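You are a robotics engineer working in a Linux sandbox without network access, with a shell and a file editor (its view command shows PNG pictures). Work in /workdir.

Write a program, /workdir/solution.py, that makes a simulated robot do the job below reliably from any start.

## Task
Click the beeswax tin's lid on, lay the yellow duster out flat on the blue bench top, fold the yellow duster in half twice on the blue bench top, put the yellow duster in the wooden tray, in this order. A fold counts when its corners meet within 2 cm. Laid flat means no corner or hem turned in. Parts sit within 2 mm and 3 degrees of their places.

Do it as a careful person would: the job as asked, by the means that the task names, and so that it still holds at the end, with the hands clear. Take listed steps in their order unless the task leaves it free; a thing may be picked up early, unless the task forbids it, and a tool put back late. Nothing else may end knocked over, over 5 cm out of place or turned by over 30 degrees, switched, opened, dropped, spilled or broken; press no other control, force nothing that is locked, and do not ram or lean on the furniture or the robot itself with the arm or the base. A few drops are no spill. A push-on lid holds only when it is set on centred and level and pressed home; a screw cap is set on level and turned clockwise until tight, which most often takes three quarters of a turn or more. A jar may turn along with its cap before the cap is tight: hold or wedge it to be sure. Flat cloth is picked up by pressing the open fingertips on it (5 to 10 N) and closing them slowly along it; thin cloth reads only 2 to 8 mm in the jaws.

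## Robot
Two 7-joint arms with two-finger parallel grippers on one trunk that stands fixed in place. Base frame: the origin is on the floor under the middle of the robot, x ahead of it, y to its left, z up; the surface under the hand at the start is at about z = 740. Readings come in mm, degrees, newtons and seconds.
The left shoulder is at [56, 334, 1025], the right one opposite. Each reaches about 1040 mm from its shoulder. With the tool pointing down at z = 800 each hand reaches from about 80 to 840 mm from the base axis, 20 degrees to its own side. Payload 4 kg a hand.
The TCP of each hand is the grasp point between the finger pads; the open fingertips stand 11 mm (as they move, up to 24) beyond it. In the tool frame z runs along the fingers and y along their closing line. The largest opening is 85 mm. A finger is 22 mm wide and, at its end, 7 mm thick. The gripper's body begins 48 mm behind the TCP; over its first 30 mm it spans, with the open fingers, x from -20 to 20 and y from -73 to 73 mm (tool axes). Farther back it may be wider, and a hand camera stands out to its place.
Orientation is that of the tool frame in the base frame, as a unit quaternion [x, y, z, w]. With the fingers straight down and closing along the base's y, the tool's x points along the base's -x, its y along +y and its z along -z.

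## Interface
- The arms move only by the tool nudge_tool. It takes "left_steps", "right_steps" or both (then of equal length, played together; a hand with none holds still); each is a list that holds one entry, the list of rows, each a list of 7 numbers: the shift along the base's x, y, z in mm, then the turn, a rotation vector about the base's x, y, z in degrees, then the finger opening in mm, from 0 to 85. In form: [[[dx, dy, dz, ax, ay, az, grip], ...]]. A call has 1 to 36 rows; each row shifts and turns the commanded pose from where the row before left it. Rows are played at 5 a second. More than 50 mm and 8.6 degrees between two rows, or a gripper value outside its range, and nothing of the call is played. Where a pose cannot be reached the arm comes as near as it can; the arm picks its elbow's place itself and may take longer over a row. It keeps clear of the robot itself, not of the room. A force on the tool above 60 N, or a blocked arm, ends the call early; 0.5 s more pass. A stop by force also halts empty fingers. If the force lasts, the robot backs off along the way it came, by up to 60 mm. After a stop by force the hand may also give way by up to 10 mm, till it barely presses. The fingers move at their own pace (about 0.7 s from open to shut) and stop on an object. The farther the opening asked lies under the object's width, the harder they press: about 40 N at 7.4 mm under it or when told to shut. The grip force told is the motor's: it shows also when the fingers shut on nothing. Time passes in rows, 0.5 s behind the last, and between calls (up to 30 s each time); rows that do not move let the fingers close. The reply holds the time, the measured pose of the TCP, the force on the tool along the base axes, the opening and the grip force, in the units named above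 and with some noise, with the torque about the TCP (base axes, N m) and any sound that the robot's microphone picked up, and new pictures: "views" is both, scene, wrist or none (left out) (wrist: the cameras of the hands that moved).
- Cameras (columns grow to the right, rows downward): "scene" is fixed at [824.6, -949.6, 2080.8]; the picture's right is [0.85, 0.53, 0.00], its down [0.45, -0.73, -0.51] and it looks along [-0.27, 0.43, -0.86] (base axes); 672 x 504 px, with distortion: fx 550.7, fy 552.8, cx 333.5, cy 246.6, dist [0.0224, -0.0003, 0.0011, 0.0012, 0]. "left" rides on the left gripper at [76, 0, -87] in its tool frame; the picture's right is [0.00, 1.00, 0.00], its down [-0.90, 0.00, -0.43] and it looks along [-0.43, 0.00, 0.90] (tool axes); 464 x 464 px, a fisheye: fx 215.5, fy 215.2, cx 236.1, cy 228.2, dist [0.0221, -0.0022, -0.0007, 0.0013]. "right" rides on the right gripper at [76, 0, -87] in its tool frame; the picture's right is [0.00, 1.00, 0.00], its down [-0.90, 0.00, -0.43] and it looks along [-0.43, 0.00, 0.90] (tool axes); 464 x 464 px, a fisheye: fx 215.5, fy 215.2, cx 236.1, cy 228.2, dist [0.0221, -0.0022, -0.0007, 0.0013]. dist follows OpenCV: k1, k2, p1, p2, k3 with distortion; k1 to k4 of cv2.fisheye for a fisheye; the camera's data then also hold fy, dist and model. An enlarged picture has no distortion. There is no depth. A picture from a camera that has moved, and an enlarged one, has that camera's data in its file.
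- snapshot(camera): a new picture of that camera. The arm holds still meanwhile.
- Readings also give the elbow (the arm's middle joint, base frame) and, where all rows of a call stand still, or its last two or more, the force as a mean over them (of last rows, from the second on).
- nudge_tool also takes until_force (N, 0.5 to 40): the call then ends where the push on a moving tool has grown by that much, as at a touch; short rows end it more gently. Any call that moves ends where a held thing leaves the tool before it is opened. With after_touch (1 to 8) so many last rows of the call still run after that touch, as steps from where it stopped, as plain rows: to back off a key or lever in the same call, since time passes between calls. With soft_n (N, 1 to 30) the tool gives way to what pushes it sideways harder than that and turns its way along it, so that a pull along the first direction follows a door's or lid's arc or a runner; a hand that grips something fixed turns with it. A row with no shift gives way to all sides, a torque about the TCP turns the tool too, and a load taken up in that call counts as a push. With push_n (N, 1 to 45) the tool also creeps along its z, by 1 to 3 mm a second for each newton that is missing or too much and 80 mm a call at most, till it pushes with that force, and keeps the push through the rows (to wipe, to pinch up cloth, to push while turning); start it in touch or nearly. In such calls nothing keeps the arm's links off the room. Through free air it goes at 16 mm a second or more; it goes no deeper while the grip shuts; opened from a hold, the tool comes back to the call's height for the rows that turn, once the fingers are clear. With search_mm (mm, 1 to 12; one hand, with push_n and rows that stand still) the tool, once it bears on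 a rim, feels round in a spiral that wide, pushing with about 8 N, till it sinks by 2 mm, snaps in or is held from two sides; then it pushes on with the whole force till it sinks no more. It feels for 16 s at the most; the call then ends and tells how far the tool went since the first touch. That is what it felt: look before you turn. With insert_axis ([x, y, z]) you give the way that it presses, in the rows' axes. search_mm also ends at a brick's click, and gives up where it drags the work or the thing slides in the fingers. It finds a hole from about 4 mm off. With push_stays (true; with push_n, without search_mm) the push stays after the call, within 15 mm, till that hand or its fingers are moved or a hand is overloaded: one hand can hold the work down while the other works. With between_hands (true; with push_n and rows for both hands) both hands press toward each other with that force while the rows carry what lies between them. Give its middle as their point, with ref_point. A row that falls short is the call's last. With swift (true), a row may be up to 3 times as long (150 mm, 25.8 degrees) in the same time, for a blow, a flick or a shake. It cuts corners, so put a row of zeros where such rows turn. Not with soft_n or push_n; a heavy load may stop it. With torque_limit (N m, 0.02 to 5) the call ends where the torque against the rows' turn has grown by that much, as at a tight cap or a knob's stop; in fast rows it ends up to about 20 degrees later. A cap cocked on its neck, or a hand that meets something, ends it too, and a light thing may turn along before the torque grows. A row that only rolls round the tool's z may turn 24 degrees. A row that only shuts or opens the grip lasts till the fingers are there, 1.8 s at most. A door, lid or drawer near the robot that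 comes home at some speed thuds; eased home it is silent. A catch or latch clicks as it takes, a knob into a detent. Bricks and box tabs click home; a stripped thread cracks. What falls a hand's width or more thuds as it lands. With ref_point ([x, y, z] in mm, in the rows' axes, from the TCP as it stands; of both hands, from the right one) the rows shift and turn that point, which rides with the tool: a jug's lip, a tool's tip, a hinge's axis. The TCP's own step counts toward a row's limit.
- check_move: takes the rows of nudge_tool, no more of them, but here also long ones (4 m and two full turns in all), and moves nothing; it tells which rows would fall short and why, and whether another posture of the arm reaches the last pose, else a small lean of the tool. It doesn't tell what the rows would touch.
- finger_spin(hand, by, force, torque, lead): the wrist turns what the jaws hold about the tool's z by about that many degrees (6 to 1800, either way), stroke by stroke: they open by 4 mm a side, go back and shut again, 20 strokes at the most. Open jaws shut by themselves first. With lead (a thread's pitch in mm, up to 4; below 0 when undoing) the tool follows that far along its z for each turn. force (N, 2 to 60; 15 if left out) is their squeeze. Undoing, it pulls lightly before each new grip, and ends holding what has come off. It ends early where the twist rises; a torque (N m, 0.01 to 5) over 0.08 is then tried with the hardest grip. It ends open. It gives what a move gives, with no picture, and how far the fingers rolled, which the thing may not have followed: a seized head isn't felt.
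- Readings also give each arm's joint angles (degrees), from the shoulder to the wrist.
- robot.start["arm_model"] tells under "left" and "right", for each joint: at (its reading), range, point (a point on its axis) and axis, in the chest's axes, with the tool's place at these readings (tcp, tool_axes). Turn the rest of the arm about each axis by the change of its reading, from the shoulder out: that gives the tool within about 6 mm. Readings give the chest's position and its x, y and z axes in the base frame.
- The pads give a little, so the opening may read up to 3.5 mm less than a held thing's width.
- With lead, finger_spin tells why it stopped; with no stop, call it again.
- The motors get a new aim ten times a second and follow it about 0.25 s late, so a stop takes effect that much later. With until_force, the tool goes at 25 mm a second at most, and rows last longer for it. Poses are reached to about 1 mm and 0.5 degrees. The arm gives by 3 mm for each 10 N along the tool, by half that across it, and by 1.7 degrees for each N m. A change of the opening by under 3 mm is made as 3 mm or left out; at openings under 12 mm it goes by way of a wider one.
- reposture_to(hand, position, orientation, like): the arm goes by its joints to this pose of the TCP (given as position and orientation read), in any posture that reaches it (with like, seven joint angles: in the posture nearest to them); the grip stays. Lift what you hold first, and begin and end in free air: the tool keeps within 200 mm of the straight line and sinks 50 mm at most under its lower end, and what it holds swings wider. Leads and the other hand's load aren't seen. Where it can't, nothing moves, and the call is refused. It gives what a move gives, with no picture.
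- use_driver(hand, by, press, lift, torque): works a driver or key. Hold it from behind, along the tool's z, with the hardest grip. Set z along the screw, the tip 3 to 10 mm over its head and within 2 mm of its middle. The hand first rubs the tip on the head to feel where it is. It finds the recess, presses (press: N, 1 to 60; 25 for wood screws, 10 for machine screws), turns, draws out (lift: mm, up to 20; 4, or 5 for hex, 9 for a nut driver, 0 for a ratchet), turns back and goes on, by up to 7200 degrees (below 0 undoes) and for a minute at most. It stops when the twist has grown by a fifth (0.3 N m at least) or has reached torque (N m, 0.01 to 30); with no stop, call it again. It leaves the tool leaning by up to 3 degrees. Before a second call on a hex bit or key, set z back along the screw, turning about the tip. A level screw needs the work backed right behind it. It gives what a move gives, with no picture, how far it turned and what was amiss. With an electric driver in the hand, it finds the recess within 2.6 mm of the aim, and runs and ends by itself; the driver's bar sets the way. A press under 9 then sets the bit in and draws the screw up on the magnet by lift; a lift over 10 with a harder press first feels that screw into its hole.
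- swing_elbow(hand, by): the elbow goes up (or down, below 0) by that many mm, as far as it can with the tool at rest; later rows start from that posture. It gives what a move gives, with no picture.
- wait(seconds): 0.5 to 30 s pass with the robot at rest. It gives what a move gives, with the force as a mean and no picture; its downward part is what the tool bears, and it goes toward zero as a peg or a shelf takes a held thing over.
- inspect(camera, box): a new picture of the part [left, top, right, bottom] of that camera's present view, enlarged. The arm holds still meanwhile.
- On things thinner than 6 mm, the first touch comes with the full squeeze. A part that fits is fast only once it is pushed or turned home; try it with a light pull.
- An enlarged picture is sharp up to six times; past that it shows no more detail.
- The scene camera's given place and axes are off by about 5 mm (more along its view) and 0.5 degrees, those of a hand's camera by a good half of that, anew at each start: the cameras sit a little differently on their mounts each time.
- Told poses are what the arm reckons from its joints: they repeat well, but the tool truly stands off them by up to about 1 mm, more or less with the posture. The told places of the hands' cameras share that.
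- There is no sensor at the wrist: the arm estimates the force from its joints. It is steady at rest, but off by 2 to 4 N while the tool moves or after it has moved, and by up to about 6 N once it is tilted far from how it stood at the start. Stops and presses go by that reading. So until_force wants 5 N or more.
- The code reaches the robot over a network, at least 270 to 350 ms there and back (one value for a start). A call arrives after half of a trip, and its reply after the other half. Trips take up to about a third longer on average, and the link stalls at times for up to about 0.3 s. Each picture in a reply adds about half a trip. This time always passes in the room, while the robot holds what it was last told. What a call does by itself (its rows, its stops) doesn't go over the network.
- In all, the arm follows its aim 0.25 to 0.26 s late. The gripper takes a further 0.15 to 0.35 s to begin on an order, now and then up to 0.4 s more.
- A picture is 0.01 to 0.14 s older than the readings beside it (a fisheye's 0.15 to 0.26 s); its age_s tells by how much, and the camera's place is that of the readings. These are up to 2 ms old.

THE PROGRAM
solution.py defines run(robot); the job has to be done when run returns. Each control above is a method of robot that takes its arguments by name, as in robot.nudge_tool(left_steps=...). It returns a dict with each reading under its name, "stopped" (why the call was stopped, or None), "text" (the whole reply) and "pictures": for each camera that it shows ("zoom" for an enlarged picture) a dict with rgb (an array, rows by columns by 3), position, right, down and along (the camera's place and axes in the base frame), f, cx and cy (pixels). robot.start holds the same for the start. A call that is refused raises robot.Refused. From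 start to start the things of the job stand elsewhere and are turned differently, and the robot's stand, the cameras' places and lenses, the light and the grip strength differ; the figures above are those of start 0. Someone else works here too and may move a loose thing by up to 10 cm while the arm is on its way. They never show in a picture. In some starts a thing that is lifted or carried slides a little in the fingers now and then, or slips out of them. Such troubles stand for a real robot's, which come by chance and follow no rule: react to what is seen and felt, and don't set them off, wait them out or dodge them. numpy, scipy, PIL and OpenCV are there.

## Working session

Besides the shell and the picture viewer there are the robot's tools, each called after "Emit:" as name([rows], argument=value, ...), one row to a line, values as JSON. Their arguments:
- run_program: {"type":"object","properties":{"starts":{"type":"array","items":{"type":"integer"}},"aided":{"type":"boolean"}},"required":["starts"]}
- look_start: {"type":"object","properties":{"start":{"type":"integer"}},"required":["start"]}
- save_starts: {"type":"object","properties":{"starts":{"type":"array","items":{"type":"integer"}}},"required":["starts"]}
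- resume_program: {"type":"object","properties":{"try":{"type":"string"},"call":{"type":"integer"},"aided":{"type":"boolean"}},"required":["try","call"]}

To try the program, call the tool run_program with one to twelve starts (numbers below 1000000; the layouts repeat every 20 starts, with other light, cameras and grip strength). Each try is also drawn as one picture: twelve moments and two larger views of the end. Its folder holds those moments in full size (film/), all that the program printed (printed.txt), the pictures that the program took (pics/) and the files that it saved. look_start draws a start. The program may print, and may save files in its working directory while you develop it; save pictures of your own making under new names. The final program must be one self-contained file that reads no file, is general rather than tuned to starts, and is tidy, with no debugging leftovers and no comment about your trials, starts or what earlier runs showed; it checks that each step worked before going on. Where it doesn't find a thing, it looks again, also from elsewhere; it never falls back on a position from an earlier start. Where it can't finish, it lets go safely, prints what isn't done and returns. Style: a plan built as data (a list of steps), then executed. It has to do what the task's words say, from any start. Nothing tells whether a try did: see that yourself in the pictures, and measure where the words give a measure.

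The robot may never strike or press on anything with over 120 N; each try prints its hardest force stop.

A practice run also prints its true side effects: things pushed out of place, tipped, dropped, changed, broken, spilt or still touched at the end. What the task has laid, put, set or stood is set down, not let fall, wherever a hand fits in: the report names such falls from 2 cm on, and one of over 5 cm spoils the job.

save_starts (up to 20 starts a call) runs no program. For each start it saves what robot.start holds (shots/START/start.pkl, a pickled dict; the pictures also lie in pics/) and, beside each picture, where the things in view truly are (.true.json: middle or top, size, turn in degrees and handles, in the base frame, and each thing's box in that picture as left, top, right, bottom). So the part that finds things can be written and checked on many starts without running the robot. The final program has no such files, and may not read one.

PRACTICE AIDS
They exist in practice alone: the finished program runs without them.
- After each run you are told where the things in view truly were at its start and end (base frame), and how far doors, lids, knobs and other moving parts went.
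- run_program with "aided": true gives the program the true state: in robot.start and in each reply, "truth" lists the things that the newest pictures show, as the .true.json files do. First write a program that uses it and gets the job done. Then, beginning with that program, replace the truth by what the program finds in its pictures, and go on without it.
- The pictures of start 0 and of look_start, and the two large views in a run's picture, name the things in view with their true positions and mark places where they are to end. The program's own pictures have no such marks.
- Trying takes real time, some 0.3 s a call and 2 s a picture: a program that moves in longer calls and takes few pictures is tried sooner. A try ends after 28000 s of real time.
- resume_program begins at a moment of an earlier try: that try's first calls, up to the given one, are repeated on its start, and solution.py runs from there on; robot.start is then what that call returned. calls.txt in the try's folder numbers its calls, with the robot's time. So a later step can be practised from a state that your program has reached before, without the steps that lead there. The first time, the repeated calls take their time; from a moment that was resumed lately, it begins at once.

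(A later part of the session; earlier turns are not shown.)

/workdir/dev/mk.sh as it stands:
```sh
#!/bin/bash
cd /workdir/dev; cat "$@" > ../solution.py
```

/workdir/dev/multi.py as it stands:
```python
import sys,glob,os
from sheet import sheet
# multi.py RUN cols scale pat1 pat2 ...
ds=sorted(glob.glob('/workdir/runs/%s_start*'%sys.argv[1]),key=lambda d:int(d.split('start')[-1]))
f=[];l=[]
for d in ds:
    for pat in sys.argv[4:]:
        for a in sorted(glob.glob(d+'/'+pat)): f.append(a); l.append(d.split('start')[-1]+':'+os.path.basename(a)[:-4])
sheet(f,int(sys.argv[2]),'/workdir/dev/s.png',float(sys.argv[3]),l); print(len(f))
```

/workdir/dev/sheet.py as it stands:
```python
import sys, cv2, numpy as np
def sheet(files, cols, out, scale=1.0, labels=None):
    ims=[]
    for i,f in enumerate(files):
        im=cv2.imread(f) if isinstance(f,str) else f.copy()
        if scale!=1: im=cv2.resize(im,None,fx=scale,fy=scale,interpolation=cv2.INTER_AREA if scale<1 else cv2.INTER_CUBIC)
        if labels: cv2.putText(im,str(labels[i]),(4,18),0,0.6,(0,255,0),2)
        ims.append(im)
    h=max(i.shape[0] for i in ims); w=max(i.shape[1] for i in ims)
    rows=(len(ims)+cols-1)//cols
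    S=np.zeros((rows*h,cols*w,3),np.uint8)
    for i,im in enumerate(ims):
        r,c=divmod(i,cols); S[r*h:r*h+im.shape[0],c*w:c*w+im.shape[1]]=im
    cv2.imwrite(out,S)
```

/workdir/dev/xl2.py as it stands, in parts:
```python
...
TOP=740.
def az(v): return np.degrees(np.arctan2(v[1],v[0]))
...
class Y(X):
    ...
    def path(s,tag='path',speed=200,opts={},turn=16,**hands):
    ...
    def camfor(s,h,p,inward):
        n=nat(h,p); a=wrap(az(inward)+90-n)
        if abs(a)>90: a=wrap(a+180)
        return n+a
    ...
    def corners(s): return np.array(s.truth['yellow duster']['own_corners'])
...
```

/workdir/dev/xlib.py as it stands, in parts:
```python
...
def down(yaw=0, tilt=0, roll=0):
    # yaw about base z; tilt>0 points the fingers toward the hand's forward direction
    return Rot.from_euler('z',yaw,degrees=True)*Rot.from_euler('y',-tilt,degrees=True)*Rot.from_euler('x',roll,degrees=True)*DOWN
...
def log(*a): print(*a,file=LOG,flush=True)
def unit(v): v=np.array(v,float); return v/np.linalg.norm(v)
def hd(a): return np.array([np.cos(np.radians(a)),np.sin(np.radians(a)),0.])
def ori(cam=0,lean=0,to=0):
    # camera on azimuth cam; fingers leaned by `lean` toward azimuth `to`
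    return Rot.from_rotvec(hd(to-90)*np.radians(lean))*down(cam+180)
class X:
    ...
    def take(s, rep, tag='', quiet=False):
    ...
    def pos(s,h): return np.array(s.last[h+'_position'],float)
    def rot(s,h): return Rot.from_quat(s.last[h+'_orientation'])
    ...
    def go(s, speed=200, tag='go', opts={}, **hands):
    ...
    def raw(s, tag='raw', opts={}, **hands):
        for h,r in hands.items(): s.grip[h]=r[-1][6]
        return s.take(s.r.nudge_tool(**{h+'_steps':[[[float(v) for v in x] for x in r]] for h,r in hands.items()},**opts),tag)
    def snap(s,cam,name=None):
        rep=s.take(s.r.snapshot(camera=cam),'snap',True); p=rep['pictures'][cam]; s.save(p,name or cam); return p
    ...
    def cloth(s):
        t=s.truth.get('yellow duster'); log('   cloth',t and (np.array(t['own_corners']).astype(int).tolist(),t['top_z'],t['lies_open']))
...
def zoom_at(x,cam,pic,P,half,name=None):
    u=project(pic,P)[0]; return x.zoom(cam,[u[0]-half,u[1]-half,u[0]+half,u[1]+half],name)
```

```bash
cd /workdir/dev; python3 multi.py 006 6 0.7 'x02*.png' 'x03*.png' 'x05*.png'; cat > brief.py <<'E'
import sys,glob,re
for d in sorted(glob.glob('/workdir/runs/%s_start*'%sys.argv[1]),key=lambda d:int(d.split('start')[-1])):
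    o=d.split('start')[-1]+': '; t0=0
    for l in open(d+'/log.txt'):
        m=re.match(r'\[(\w*)\] t=([\d.]+).* l:\[.*?([\d.]+)\] F.*? g([\d./]+) r:\[.*?([\d.]+)\] F.*? g([\d./]+)',l)
        if m:
            t=float(m[2])
            if re.match(sys.argv[2],m[1]): o+=f' |{m[1]} {t-t0:.0f}s'+(f' L{m[4]}' if float(m[4].split('/')[0])<20 else '')+(f' R{m[6]}' if float(m[6].split('/')[0])<20 else '')
            t0=t
        elif '>' in l and 'taken' not in l: o+=' !'+l.strip()[2:14]+l.strip()[-70:]
        elif l.startswith('L '): o+=' L=%.0f'%float(l[2:])
    print(o)
E
python3 brief.py 006 'shut|kite|stretch|lay'
```

```text
24
0:  |shut0 3s R3.2/40.2 |kite 8s R3.2/39.7 |kite 2s R3.2/40.1 L=287 |shut0 4s L2.8/13.8 R3.2/40.2 |stretch 7s L2.8/13.4 R3.2/39.4 |shut0 2s L2.8/13.0 R2.4/39.4 |lay 9s L3.2/14.8 R2.4/39.6
1:  |shut1 22s |kite 8s |kite 2s L=378 |shut1 4s L7.7/31.8 |stretch 7s L3.5/15.3 !right hand o6: the arm would meet the other arm; short by 41.0 mm and 7.0 degrees) |shut1 3s L3.5/15.6 R0.0/34.3 |lay 8s L3.5/15.6 R0.0/34.3
2:  |shut2 8s R3.5/10.9 |kite 8s R3.2/10.3 |kite 1s R3.2/10.8 L=296 |shut2 4s L0.0/22.6 R3.5/10.6 |stretch 1s L0.0/22.5 R3.2/9.9 !stopped in re held thing left the tool; the commanded pose is now the measured one !right hand o 4: the arm would meet the other arm; short by 9.0 mm and 1.0 degrees) |shut2 8s L0.0/22.6 R2.3/11.0 |lay 7s L0.0/22.8 R4.1/14.8
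3:  |shut 6s R4.8/7.6 |kite 8s R3.7/5.5 |kite 1s R3.7/4.9 L=293 |shut 2s L1.6/25.7 R3.7/5.2 |stretch 7s L1.6/25.8 R3.7/5.5 |shut 2s L1.6/25.5 R3.2/25.4 |lay 3s L0.0/19.0 R3.2/25.9 !stopped in re held thing left the tool; the commanded pose is now the measured one
4:  |shut0 3s R2.8/36.9 |kite 8s R2.5/37.0 |kite 1s R2.5/36.3 L=287 |shut0 2s L0.0/30.3 R2.5/37.1 |stretch 2s L0.0/29.8 R2.5/36.3 !stopped in re held thing left the tool; the commanded pose is now the measured one !right hand o4: the arm would meet the other arm; short by 13.0 mm and 1.0 degrees) !right hand o: the arm would meet the other arm; short by 38.0 mm and 13.0 degrees) |shut0 2s L0.0/29.6 R0.0/27.7 |lay 2s L0.0/30.5 R0.0/27.9 !right hand o: the arm would meet the other arm; short by 29.0 mm and 15.0 degrees) !right hand o1: the arm would meet the other arm; short by 15.0 mm and 8.0 degrees)
5:  |shut1 8s R3.1/10.9 |kite 8s R2.7/10.2 |kite 2s R2.7/10.0 L=229 |shut1 8s L0.0/9.8 R2.7/9.9 |stretch 2s L0.0/9.8 R2.7/10.0 !stopped in re held thing left the tool; the commanded pose is now the measured one !right hand o3: the arm would meet the other arm; short by 42.0 mm and 3.0 degrees) !right hand o: the arm would meet the other arm; short by 28.0 mm and 13.0 degrees) |shut1 4s L0.0/9.7 R0.0/28.1 |lay 1s L0.0/10.0 R0.0/28.2 !right hand o: the arm would meet the other arm; short by 24.0 mm and 16.0 degrees) !right hand o: the arm would meet the other arm; short by 33.0 mm and 20.0 degrees)
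6:  |shut2 4s R2.9/40.6 |kite 8s R2.9/40.5 |kite 1s R2.9/40.9 L=306 |shut2 4s L0.0/33.5 R2.9/40.8 |stretch 1s L0.0/33.2 R2.9/40.8 !stopped in re held thing left the tool; the commanded pose is now the measured one !right hand o5: the arm would meet the other arm; short by 15.0 mm and 1.0 degrees) |shut2 8s L0.0/33.2 R1.4/13.9 |lay 7s L0.0/33.3 R1.4/13.6
7:  |shut 2s R3.3/20.9 |kite 8s R2.7/20.5 |kite 2s R2.7/20.5 L=282 |shut 2s L1.5/20.8 R2.7/20.6 |stretch 7s L1.5/21.0 R3.3/20.4 |shut 6s L1.5/20.8 R3.3/2.8 |lay 7s L0.0/17.5 R2.7/2.7 !stopped in re held thing left the tool; the commanded pose is now the measured one
```

View /workdir/dev/s.png

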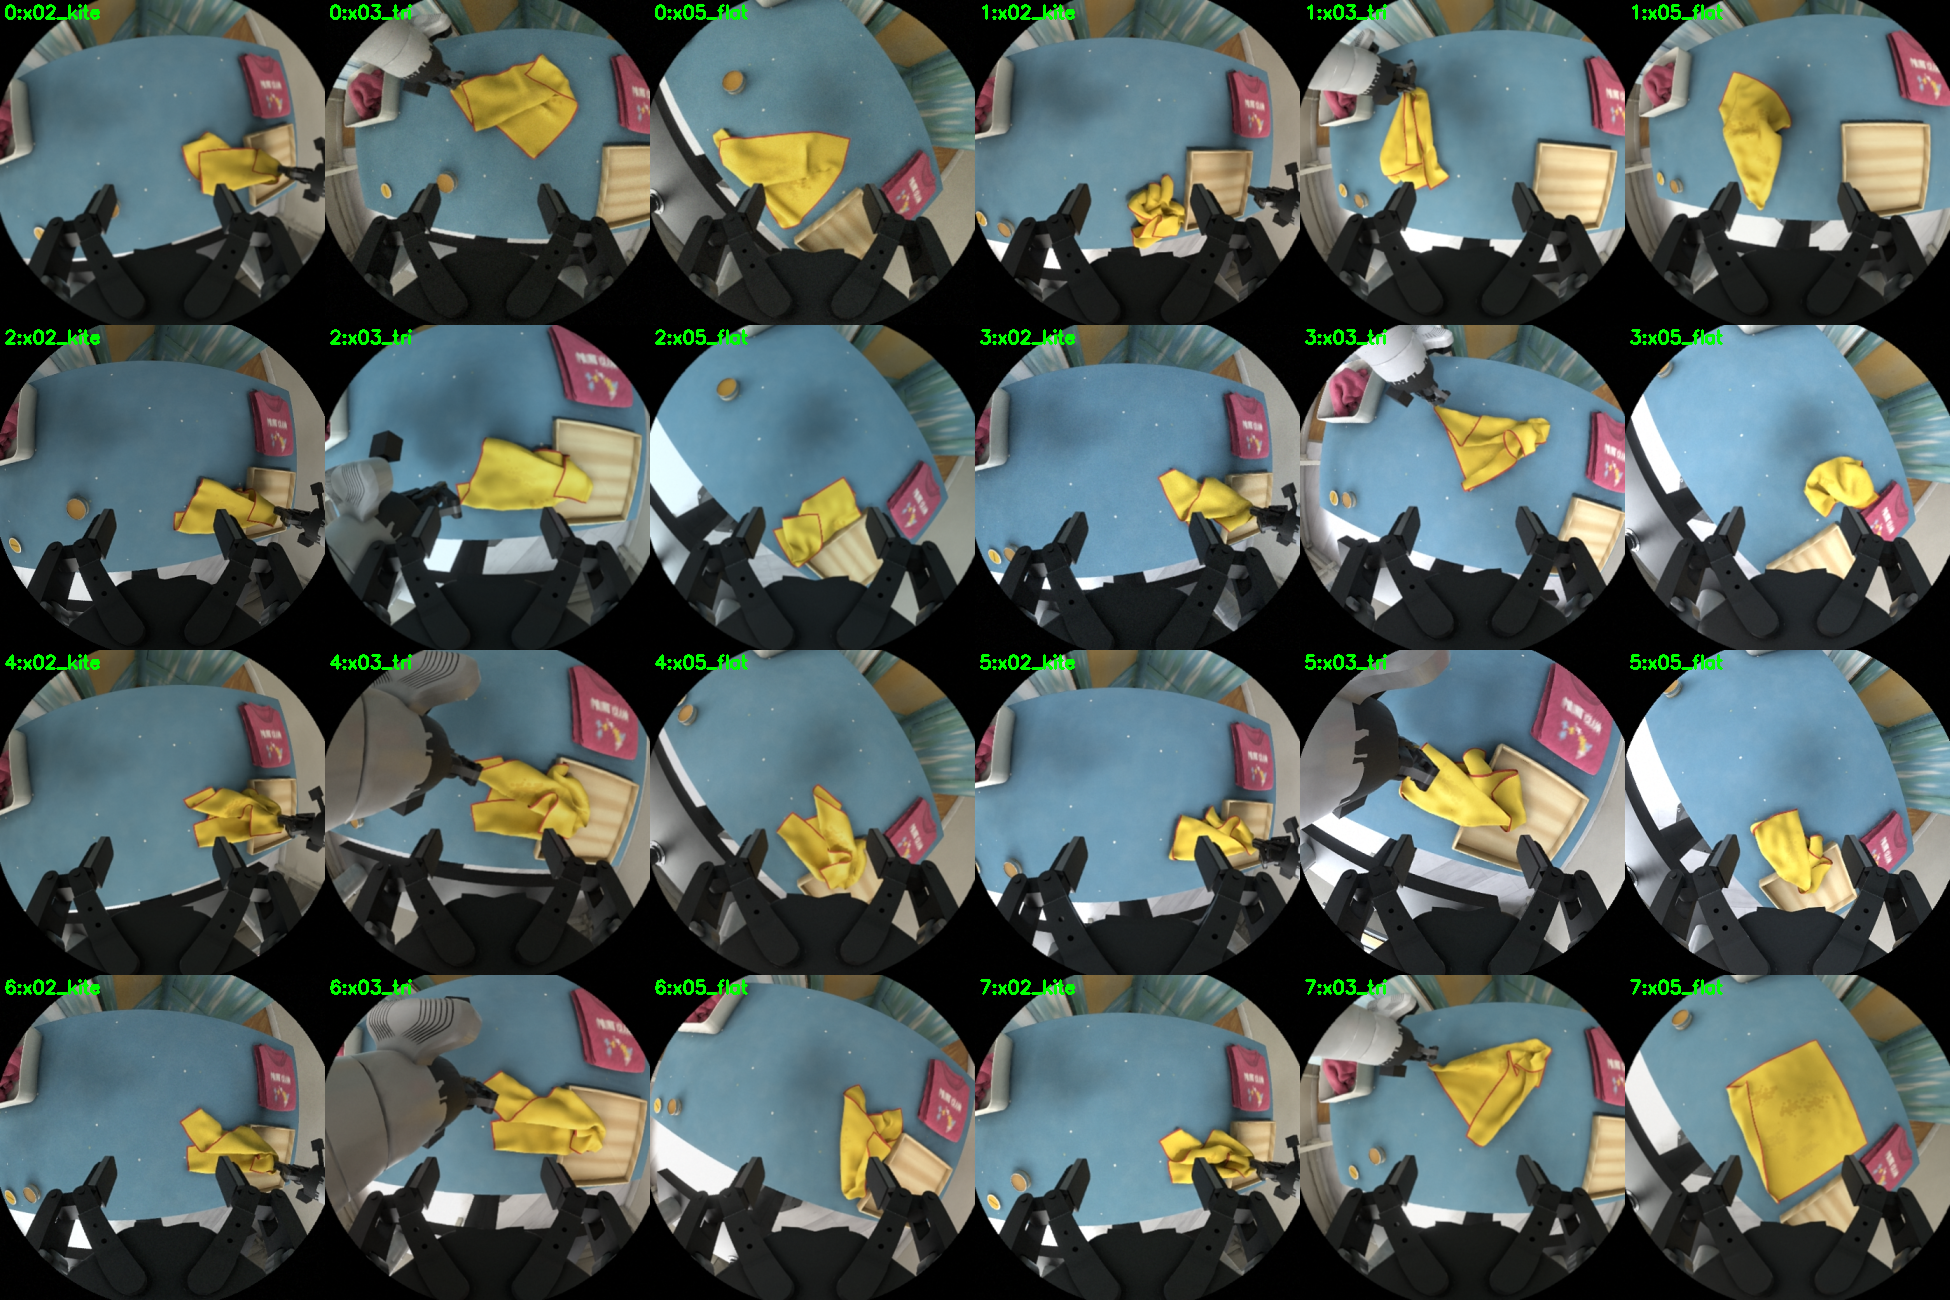

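```bash
cd /workdir/dev; cat > e5.py <<'E'
def run(robot):
    x=Y(robot); Z=[0]*6
    for h in x.cam: x.cam[h]=az(x.rot(h).apply([1,0,0]))
    if robot.start['time']<1:
        c=np.array(x.truth['yellow duster']['own_corners'][2])+[0,-40,0]
        x.go(right=([c[0],c[1],850],down(0),40),speed=240)
        x.go(right=([c[0],c[1],c[2]+5],down(0),40),speed=150)
        W=lambda g,i:[0,0,0.8*(-1)**i,0,0,0,g]
        for name,rows in [('single',[Z+[0]]),('moving',[W(0,i) for i in range(6)]),('ramp',[W(g,i) for i,g in enumerate((32,24,16,8,0,0,0,0))]),('movingshort',[W(0,i) for i in range(2)])]*2:
            x.raw('shut'+name,{},right=rows); x.take(robot.wait(seconds=0.5),'shutwait')
            x.raw('open',{},right=[Z+[40]])
        return
    x.snap('right'); C=x.corners(); x.cloth()
    x.path('aside',240,right=[(C[1]+[-80,-190,110],70,85,ori(70,40,70))])
    for opening,inset,f,style in [(36,14,7,0),(36,22,7,0),(50,24,7,0),(36,14,12,0),(36,14,7,1),(50,30,10,1)]:
        C=x.corners(); inward=unit((C[3]-C[1])[:2]); inward=hd(az(C[2]-C[1])-45)
        c=np.r_[C[1][:2]+inset*inward[:2],TOP+23]; cam=x.camfor('left',c,inward)
        x.path('over',[240,120],left=[(c+[0,0,50],cam,opening,ori(cam,8,cam)),(c+[0,0,7],cam,opening,ori(cam,8,cam))])
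        x.raw('press',dict(push_n=f),left=[Z+[opening]]*4)
        p=x.snap('right'); zoom_at(x,'right',p,c-[0,0,15],40,'a')
        if style==0: x.raw('shut',dict(push_n=f),left=[Z+[0]])
        else: x.raw('shut',dict(push_n=f),left=[[0,0,0,0,0,0.6*(-1)**i,g] for i,g in enumerate(list(np.linspace(opening,0,9)[1:])+[0,0])])
        zoom_at(x,'right',p,c-[0,0,15],40,'b'); x.cloth()
        x.path('lift',100,left=[(x.pos('left')+[-10,-10,40],cam,0,ori(cam,8,cam))])
        zoom_at(x,'right',p,c+[0,0,10],40,'c'); x.cloth()
        x.path('lower',100,left=[(c+[0,0,4],cam,0,ori(cam,8,cam))])
        x.raw('open',{},left=[Z+[opening]])
        x.path('lift',100,left=[(c+[0,0,50],cam,opening,ori(cam,8,cam))])
        zoom_at(x,'right',p,c-[0,0,15],40,'d'); x.cloth()
E
./mk.sh xlib.py xl2.py e5.py
```

```text
(no output)
```

Emit:
resume_program(try="runs/006_start7", call=29, aided=true)

```text
start 7: the program ran to its end; ended at 196 s after 74 calls; force stops 0; side effects: duster is still touched; picture: runs/007_start7/film.png
truly, at the start (base frame, mm): beeswax tin middle [493.0, 283.0, 754.0], turned -9.0 degrees; beeswax lid middle [410.0, 443.0, 745.0], turned 58.0 degrees; yellow duster middle [425.0, -65.0, 759.0], its own corners [[462.0, -10.0, 741.0], [544.0, -85.0, 741.0], [397.0, -27.0, 789.0], [397.0, 20.0, 741.0]], 22% lying open; blue bench top top [628.0, -10.0, 740.0], turned -90.0 degrees; duster tray top [491.0, -460.0, 745.0], turned -91.0 degrees; pink t-shirt middle [798.0, 425.0, 776.0], its own corners (two of the hem, then the upper outer ends) [[728.0, 423.0, 746.0], [789.0, 424.0, 746.0], [828.0, 329.0, 745.0], [741.0, 506.0, 749.0]], the middle of its top edge [883.0, 427.0, 747.0], 19% lying open; wash basket middle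 [793.0, 420.0, 777.0], turned -90.0 degrees
truly, at the end (base frame, mm): beeswax tin middle [493.0, 283.0, 754.0], turned -9.0 degrees; beeswax lid middle [410.0, 443.0, 745.0], turned 58.0 degrees; yellow duster middle [632.0, -97.0, 743.0], its own corners [[597.0, 54.0, 750.0], [802.0, 42.0, 741.0], [772.0, -280.0, 741.0], [463.0, -242.0, 756.0]], 89% lying open; blue bench top top [628.0, -10.0, 740.0], turned -90.0 degrees; duster tray top [491.0, -460.0, 745.0], turned -91.0 degrees; folded pink t-shirt middle [755.0, -435.0, 771.0], turned -89.0 degrees; folded pink t-shirt middle [765.0, -431.0, 750.0], turned -91.0 degrees; wooden tray middle [491.0, -460.0, 755.0], turned -91.0 degrees; wash basket middle [793.0, 420.0, 777.0], turned -90.0 degrees; pink t-shirt middle [798.0, 425.0, 776.0], its own corners (two of the hem, then the upper outer ends) [[728.0, 423.0, 746.0], [789.0, 424.0, 746.0], [828.0, 329.0, 745.0], [741.0, 506.0, 749.0]], the middle of its top edge [883.0, 427.0, 747.0], 19% lying open
```

Emit:
run_program(starts=[2,4,7], aided=true)

```text
start 2: the program ran to its end; ended at 52 s after 26 calls; force stops 0; side effects: none; picture: runs/008_start2/film.png
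truly, at the start (base frame, mm): beeswax tin middle [595.0, 121.0, 754.0], turned 83.0 degrees; beeswax lid middle [478.0, 414.0, 745.0], turned -96.0 degrees; yellow duster middle [505.0, -71.0, 763.0], its own corners [[553.0, -32.0, 741.0], [623.0, -86.0, 752.0], [476.0, -38.0, 794.0], [430.0, 15.0, 741.0]], 21% lying open; blue bench top top [678.0, -60.0, 740.0], turned -90.0 degrees; duster tray top [531.0, -470.0, 745.0], turned -96.0 degrees
truly, at the end (base frame, mm): beeswax tin middle [595.0, 121.0, 754.0], turned 83.0 degrees; beeswax lid middle [478.0, 414.0, 745.0], turned -96.0 degrees; yellow duster middle [504.0, -71.0, 758.0], its own corners [[552.0, -33.0, 741.0], [623.0, -87.0, 752.0], [460.0, -57.0, 763.0], [427.0, 13.0, 741.0]], 21% lying open; blue bench top top [678.0, -60.0, 740.0], turned -90.0 degrees; duster tray top [531.0, -470.0, 745.0], turned -96.0 degrees; wooden tray middle [531.0, -470.0, 755.0], turned -96.0 degrees

start 4: the program ran to its end; ended at 70 s after 26 calls; force stops 0; side effects: duster is still touched; picture: runs/008_start4/film.png
truly, at the start (base frame, mm): beeswax tin middle [323.0, 221.0, 754.0], turned -9.0 degrees; beeswax lid middle [322.0, 316.0, 745.0], turned -171.0 degrees; yellow duster middle [310.0, -59.0, 762.0], its own corners [[353.0, -1.0, 741.0], [420.0, -91.0, 743.0], [278.0, -15.0, 786.0], [219.0, 17.0, 756.0]], 21% lying open; blue bench top top [528.0, -60.0, 740.0], turned -90.0 degrees; duster tray top [388.0, -473.0, 745.0], turned -96.0 degrees; pink t-shirt middle [698.0, 375.0, 776.0], its own corners (two of the hem, then the upper outer ends) [[628.0, 373.0, 746.0], [689.0, 374.0, 746.0], [728.0, 279.0, 745.0], [641.0, 456.0, 749.0]], the middle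 of its top edge [783.0, 377.0, 747.0], 19% lying open; wash basket middle [693.0, 370.0, 777.0], turned -90.0 degrees
truly, at the end (base frame, mm): beeswax tin middle [323.0, 221.0, 754.0], turned -9.0 degrees; beeswax lid middle [322.0, 316.0, 745.0], turned -171.0 degrees; yellow duster middle [307.0, -56.0, 758.0], its own corners [[352.0, -1.0, 741.0], [420.0, -91.0, 743.0], [256.0, -27.0, 770.0], [214.0, 13.0, 748.0]], 22% lying open; blue bench top top [528.0, -60.0, 740.0], turned -90.0 degrees; duster tray top [388.0, -473.0, 745.0], turned -96.0 degrees; pink t-shirt middle [698.0, 375.0, 776.0], its own corners (two of the hem, then the upper outer ends) [[628.0, 373.0, 746.0], [689.0, 374.0, 746.0], [728.0, 279.0, 745.0], [641.0, 456.0, 749.0]], the middle of its top edge [783.0, 377.0, 747.0], 19% lying open; wash basket middle [693.0, 370.0, 777.0], turned -90.0 degrees; wooden tray middle [388.0, -473.0, 755.0], turned -96.0 degrees

start 7: the program ran to its end; ended at 94 s after 26 calls; force stops 0; side effects: duster is still touched; picture: runs/008_start7/film.png
truly, at the start (base frame, mm): beeswax tin middle [493.0, 283.0, 754.0], turned -9.0 degrees; beeswax lid middle [410.0, 443.0, 745.0], turned 58.0 degrees; yellow duster middle [425.0, -65.0, 759.0], its own corners [[462.0, -10.0, 741.0], [544.0, -85.0, 741.0], [397.0, -27.0, 789.0], [397.0, 20.0, 741.0]], 22% lying open; blue bench top top [628.0, -10.0, 740.0], turned -90.0 degrees; duster tray top [491.0, -460.0, 745.0], turned -91.0 degrees; pink t-shirt middle [798.0, 425.0, 776.0], its own corners (two of the hem, then the upper outer ends) [[728.0, 423.0, 746.0], [789.0, 424.0, 746.0], [828.0, 329.0, 745.0], [741.0, 506.0, 749.0]], the middle of its top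 edge [883.0, 427.0, 747.0], 19% lying open; wash basket middle [793.0, 420.0, 777.0], turned -90.0 degrees
truly, at the end (base frame, mm): beeswax tin middle [493.0, 283.0, 754.0], turned -9.0 degrees; beeswax lid middle [410.0, 443.0, 745.0], turned 58.0 degrees; yellow duster middle [425.0, -67.0, 757.0], its own corners [[462.0, -10.0, 741.0], [544.0, -85.0, 741.0], [394.0, -32.0, 771.0], [395.0, 21.0, 741.0]], 23% lying open; blue bench top top [628.0, -10.0, 740.0], turned -90.0 degrees; duster tray top [491.0, -460.0, 745.0], turned -91.0 degrees; wooden tray middle [491.0, -460.0, 755.0], turned -91.0 degrees; pink t-shirt middle [798.0, 425.0, 776.0], its own corners (two of the hem, then the upper outer ends) [[728.0, 423.0, 746.0], [789.0, 424.0, 746.0], [828.0, 329.0, 745.0], [741.0, 506.0, 749.0]], the middle of its top edge [883.0, 427.0, 747.0], 19% lying open; wash basket middle [793.0, 420.0, 777.0], turned -90.0 degrees
```

```bash
cd /workdir/dev; python3 brief.py 008 'shut[smr]'; grep -v taken ../runs/007_start7/log.txt | sed -E 's/ r:.*//; s/real=[0-9]+//; s/cloth \(\[\[[^]]*\], (\[[^]]*\]).*/\1/' | grep -v -E 'over|lower' | cut -c1-100 | paste -sd' ' | sed 's/\[press/\n[press/g'; python3 multi.py 007 8 0.52 'x*_[abcd].png'; head -1 ../runs/008_start2/log.txt | cut -c1-30; head -1 ../runs/007_start7/log.txt | cut -c1-30;  tail -2 ../runs/007_start7/log.txt | cut -c1-30
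```

```text
2:  |shutsingle 2s R3.5/27.9 |shutmoving 3s R3.5/27.9 |shutramp 4s R3.5/26.5 |shutmovingshort 2s R3.5/27.9 |shutsingle 2s R3.5/27.7 |shutmoving 3s R3.5/27.7 |shutramp 8s R3.5/25.2 |shutmovingshort 2s R3.5/27.4
4:  |shutsingle 6s R2.5/8.1 |shutmoving 7s R2.8/4.5 |shutramp 13s R2.5/37.0 |shutmovingshort 2s R2.5/36.8 |shutsingle 2s R2.5/37.3 |shutmoving 3s R2.0/37.1 |shutramp 8s R2.0/36.8 |shutmovingshort 2s R2.0/36.6
7:  |shutsingle 2s R0.0/17.1 |shutmoving 3s R0.0/17.2 |shutramp 22s R0.0/12.7 |shutmovingshort 3s R0.9/0.1 |shutsingle 6s R0.0/0.0 |shutmoving 3s R0.0/17.0 |shutramp 26s R0.0/9.7 |shutmovingshort 2s R0.0/17.2
[start] t=90.0  l:[450.1, 379.3, 1019.2] F[-0.5, -1.7, 0.3] g85.2/0.1    [751, 5, 744] [aside] t=92.7  l:[450.8, 378.8, 1019.1] F[0.3, -1.7, 0.7] g85.2/0.1 
[press] t=98.8  l:[741.0, -3.9, 765.6] F[-2.0, 0.6, 4.3] g36.3/0.9 [shut] t=101.5  l:[740.4, -6.7, 766.6] F[-0.5, -1.1, 6.3] g2.4/20.6    [741, -6, 745] [lift] t=103.6  l:[729.6, -13.8, 797.9] F[0.0, -1.5, -2.0] g2.4/21.0    [731, -14, 779] [open] t=106.9  l:[741.2, -4.5, 769.3] F[-0.8, -1.2, 0.8] g36.3/0.1 [lift] t=108.3  l:[740.4, -3.9, 813.4] F[-0.4, -1.2, 0.2] g36.3/0.0    [754, 5, 747] 
[press] t=111.9  l:[738.3, -10.0, 765.3] F[0.8, -1.2, 5.6] g36.9/0.1 [shut] t=119.0  l:[739.5, -11.4, 766.6] F[-1.4, -0.7, 7.7] g2.7/6.3    [744, -8, 740] [lift] t=121.2  l:[728.4, -20.1, 798.8] F[-1.2, 0.2, -0.6] g2.7/6.3    [735, -14, 770] [open] t=126.2  l:[736.7, -8.9, 767.0] F[-1.4, -0.4, 1.7] g36.3/0.1 [lift] t=127.7  l:[737.8, -9.3, 812.7] F[-0.3, -0.7, -1.1] g36.9/0.0    [766, 14, 745] 
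[press] t=131.3  l:[748.7, -2.8, 763.1] F[-0.2, 0.9, 5.3] g50.7/0.5 [shut] t=138.3  l:[748.7, -5.3, 766.4] F[-1.2, -2.2, 7.4] g2.7/6.2    [750, -6, 741] [lift] t=140.3  l:[738.0, -13.0, 799.4] F[-1.5, -2.7, -1.6] g2.7/6.1    [739, -13, 774] [open] t=143.7  l:[747.7, -1.1, 767.1] F[-0.2, -1.5, 1.4] g50.4/0.1 [lift] t=145.2  l:[747.6, -1.3, 812.4] F[0.3, -2.2, -1.1] g50.4/0.1    [772, 14, 741] 
[press] t=149.9  l:[762.6, 3.7, 765.4] F[1.2, 0.2, 8.3] g36.9/0.7 [shut] t=152.7  l:[762.1, 1.3, 766.3] F[-2.0, -1.1, 10.2] g2.7/21.1    [764, 3, 740] [lift] t=155.0  l:[751.8, -6.3, 794.4] F[0.4, -2.9, 0.1] g2.7/20.9    [757, -1, 765] [open] t=159.1  l:[760.9, 5.0, 766.9] F[0.6, -0.7, 1.2] g36.9/0.1 [lift] t=161.6  l:[759.4, 5.8, 798.1] F[-1.2, -2.3, -0.5] g36.9/0.1      > left hand out of reach, approached as far as the arm can: row 3 (row 3: joint 4 at its end (1    [778, 22, 741]      > left hand out of reach, approached as far as the arm can: row 1 (row 1: joint 4 at its end (1 
[press] t=165.4  l:[762.5, 9.2, 794.7] F[-1.0, -0.2, 1.2] g36.9/0.1 [shut] t=169.3  l:[763.7, 8.1, 777.2] F[-0.4, -0.8, 0.8] g0.0/16.3    [778, 22, 741] [lift] t=171.6  l:[753.7, -2.6, 817.1] F[-0.7, -2.8, -1.4] g0.0/15.9    [778, 22, 741] [open] t=176.2  l:[766.1, 14.0, 767.4] F[-1.0, -1.2, -0.4] g36.0/0.0 [lift] t=177.3  l:[766.1, 14.0, 767.5] F[-1.0, -1.2, -0.4] g36.0/0.2      > left hand out of reach, approached as far as the arm can: row 1 (row 1: joint 4 at its end (1    [789, 32, 741]      > left hand out of reach, approached as far as the arm can: row 1 (row 1: joint 4 at its end (1 
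[press] t=182.1  l:[765.4, 11.8, 785.5] F[-1.2, -0.5, 0.4] g50.1/0.2 [shut] t=186.2  l:[766.6, 10.4, 767.0] F[-0.3, -0.6, -0.7] g0.0/17.2    [802, 39, 745] [lift] t=188.8  l:[755.5, 0.9, 807.4] F[-0.8, -1.6, -0.8] g0.0/16.6    [802, 40, 745] [open] t=193.8  l:[765.9, 13.1, 767.0] F[0.5, -2.1, 1.9] g49.5/0.1 [lift] t=194.8  l:[765.9, 13.1, 767.1] F[0.2, -2.1, 1.9] g49.5/0.1      > left hand out of reach, approached as far as the arm can: row 1 (row 1: joint 4 at its end (1    [802, 42, 741]
24
[start] t=0.0 real=484 l:[468.
[start] t=90.0 real=9929 l:[45
     > left hand out of reach,
   cloth ([[597, 54, 750], [80
```

View /workdir/dev/s.png

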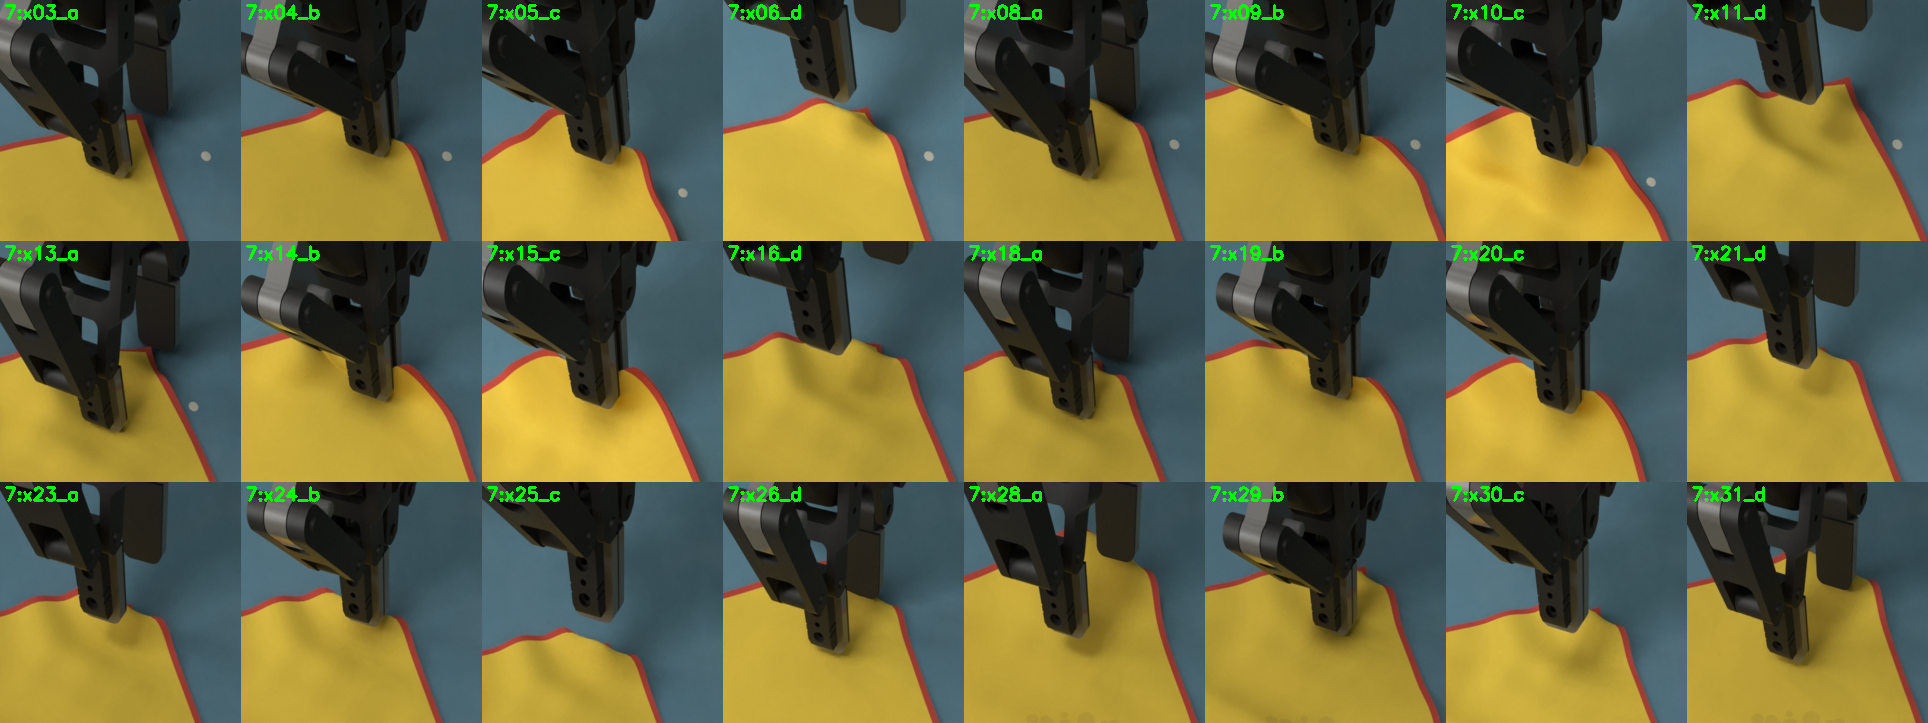

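```bash
cd /workdir/dev
ls ../runs/006_start7/film ../runs/006_start3/film ../runs/006_start0/film| tr '\n' ' '; grep -E '^\[|cloth' ../runs/006_start7/log.txt | sed -E 's/real=[0-9]+//; s/F\[[^]]*\]//g; s/\[ *-?[0-9]+ .*//' | cut -c1-130 | sed -n '8,40p'
```

```text
../runs/006_start0/film: 00_0s.png 01_8s.png 02_17s.png 03_24s.png 04_33s.png 05_40s.png 06_57s.png 07_63s.png 08_71s.png 09_72s.png 10_80s.png 11_80s.png  ../runs/006_start3/film: 00_0s.png 01_9s.png 02_17s.png 03_30s.png 04_38s.png 05_43s.png 06_48s.png 07_56s.png 08_62s.png 09_72s.png 10_79s.png 11_80s.png  ../runs/006_start7/film: 00_0s.png 01_9s.png 02_24s.png 03_35s.png 04_40s.png 05_45s.png 06_60s.png 07_67s.png 08_75s.png 09_82s.png 10_90s.png 11_90s.png [shut] t=26.4  l:[450.0, 380.0, 1020.1]  g85.2/0.1 r:[404.2, -141.6, 767.3]  g3.3/20.9 
   cloth ([[461, -10, 741], [545, -86, 741], [405, -58, 781], [392, 19, 741]], 794.0, 0.22)
[kite] t=34.5  l:[450.2, 379.9, 1020.1]  g85.2/0.1 r:[523.4, -289.9, 901.0]  g2.7/20.5 
[kite] t=36.0  l:[450.2, 380.0, 1020.1]  g85.2/0.1 r:[497.8, -359.5, 845.1]  g2.7/20.5 
[look] t=39.4  l:[597.6, -8.4, 1001.1]  g85.2/0.0 r:[498.0, -359.6, 845.3]  g2.7/20.8 
   cloth ([[571, -99, 742], [557, -309, 741], [475, -298, 762], [516, -123, 741]], 844.0, 0.29)
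[over] t=43.1  l:[566.8, -113.9, 767.8]  g36.3/0.1 r:[498.0, -359.6, 845.4]  g2.7/20.8 
[press] t=44.8  l:[567.5, -115.1, 764.1]  g36.9/0.7 r:[497.9, -359.6, 845.5]  g2.7/20.8 
[shut] t=46.6  l:[568.1, -116.7, 765.4]  g1.5/20.8 r:[497.9, -359.6, 845.4]  g2.7/20.6 
   cloth ([[568, -117, 743], [558, -310, 741], [479, -293, 765], [511, -119, 741]], 844.0, 0.28)
[stretch] t=54.0  l:[747.6, 81.6, 794.2]  g1.5/21.0 r:[749.4, -179.3, 801.2]  g3.3/20.4 
[down] t=55.3  l:[747.5, 81.5, 794.4]  g1.5/20.6 r:[752.3, -178.7, 777.7]  g2.7/20.2 
[open] t=58.6  l:[747.6, 81.5, 794.3]  g1.5/21.6 r:[752.0, -178.4, 777.5]  g39.9/0.0 
[up] t=60.2  l:[747.5, 81.6, 794.2]  g1.5/20.7 r:[729.7, -179.0, 850.7]  g39.9/0.0 
[look] t=63.0  l:[747.6, 81.6, 794.3]  g1.5/20.9 r:[567.9, -49.0, 999.9]  g84.9/0.2 
   cloth ([[751, 81, 772], [672, -182, 741], [696, -126, 747], [554, 0, 741]], 783.0, 0.4)
[over] t=66.8  l:[747.6, 81.5, 794.2]  g1.5/21.2 r:[567.3, -5.3, 767.7]  g36.3/0.1 
[press] t=69.2  l:[747.6, 81.6, 794.3]  g1.5/20.6 r:[568.0, -4.4, 762.4]  g47.1/0.2 
[shut] t=75.0  l:[747.4, 81.5, 794.3]  g1.5/20.8 r:[571.3, -4.5, 766.0]  g3.3/2.8 
   cloth ([[751, 81, 772], [669, -180, 741], [691, -120, 745], [571, -6, 742]], 786.0, 0.4)
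[lay] t=82.2  l:[453.1, 50.9, 830.0]  g0.0/17.5 r:[449.4, -251.2, 823.2]  g2.7/2.7 
   cloth ([[538, 9, 751], [751, 5, 744], [719, -327, 741], [450, -251, 800]], 814.0, 0.84)
[open] t=84.9  l:[453.1, 50.8, 830.1]  g45.6/0.0 r:[449.3, -251.2, 823.2]  g45.6/0.2 
[up] t=86.5  l:[452.8, 51.0, 930.2]  g45.6/0.1 r:[449.2, -251.0, 923.4]  g45.6/0.0 
[look] t=89.7  l:[450.2, 379.4, 1019.0]  g85.2/0.1 r:[516.0, -125.7, 999.6]  g85.2/0.1 
   cloth ([[539, 8, 751], [751, 5, 744], [719, -326, 741], [412, -291, 756]], 762.0, 0.88)
```

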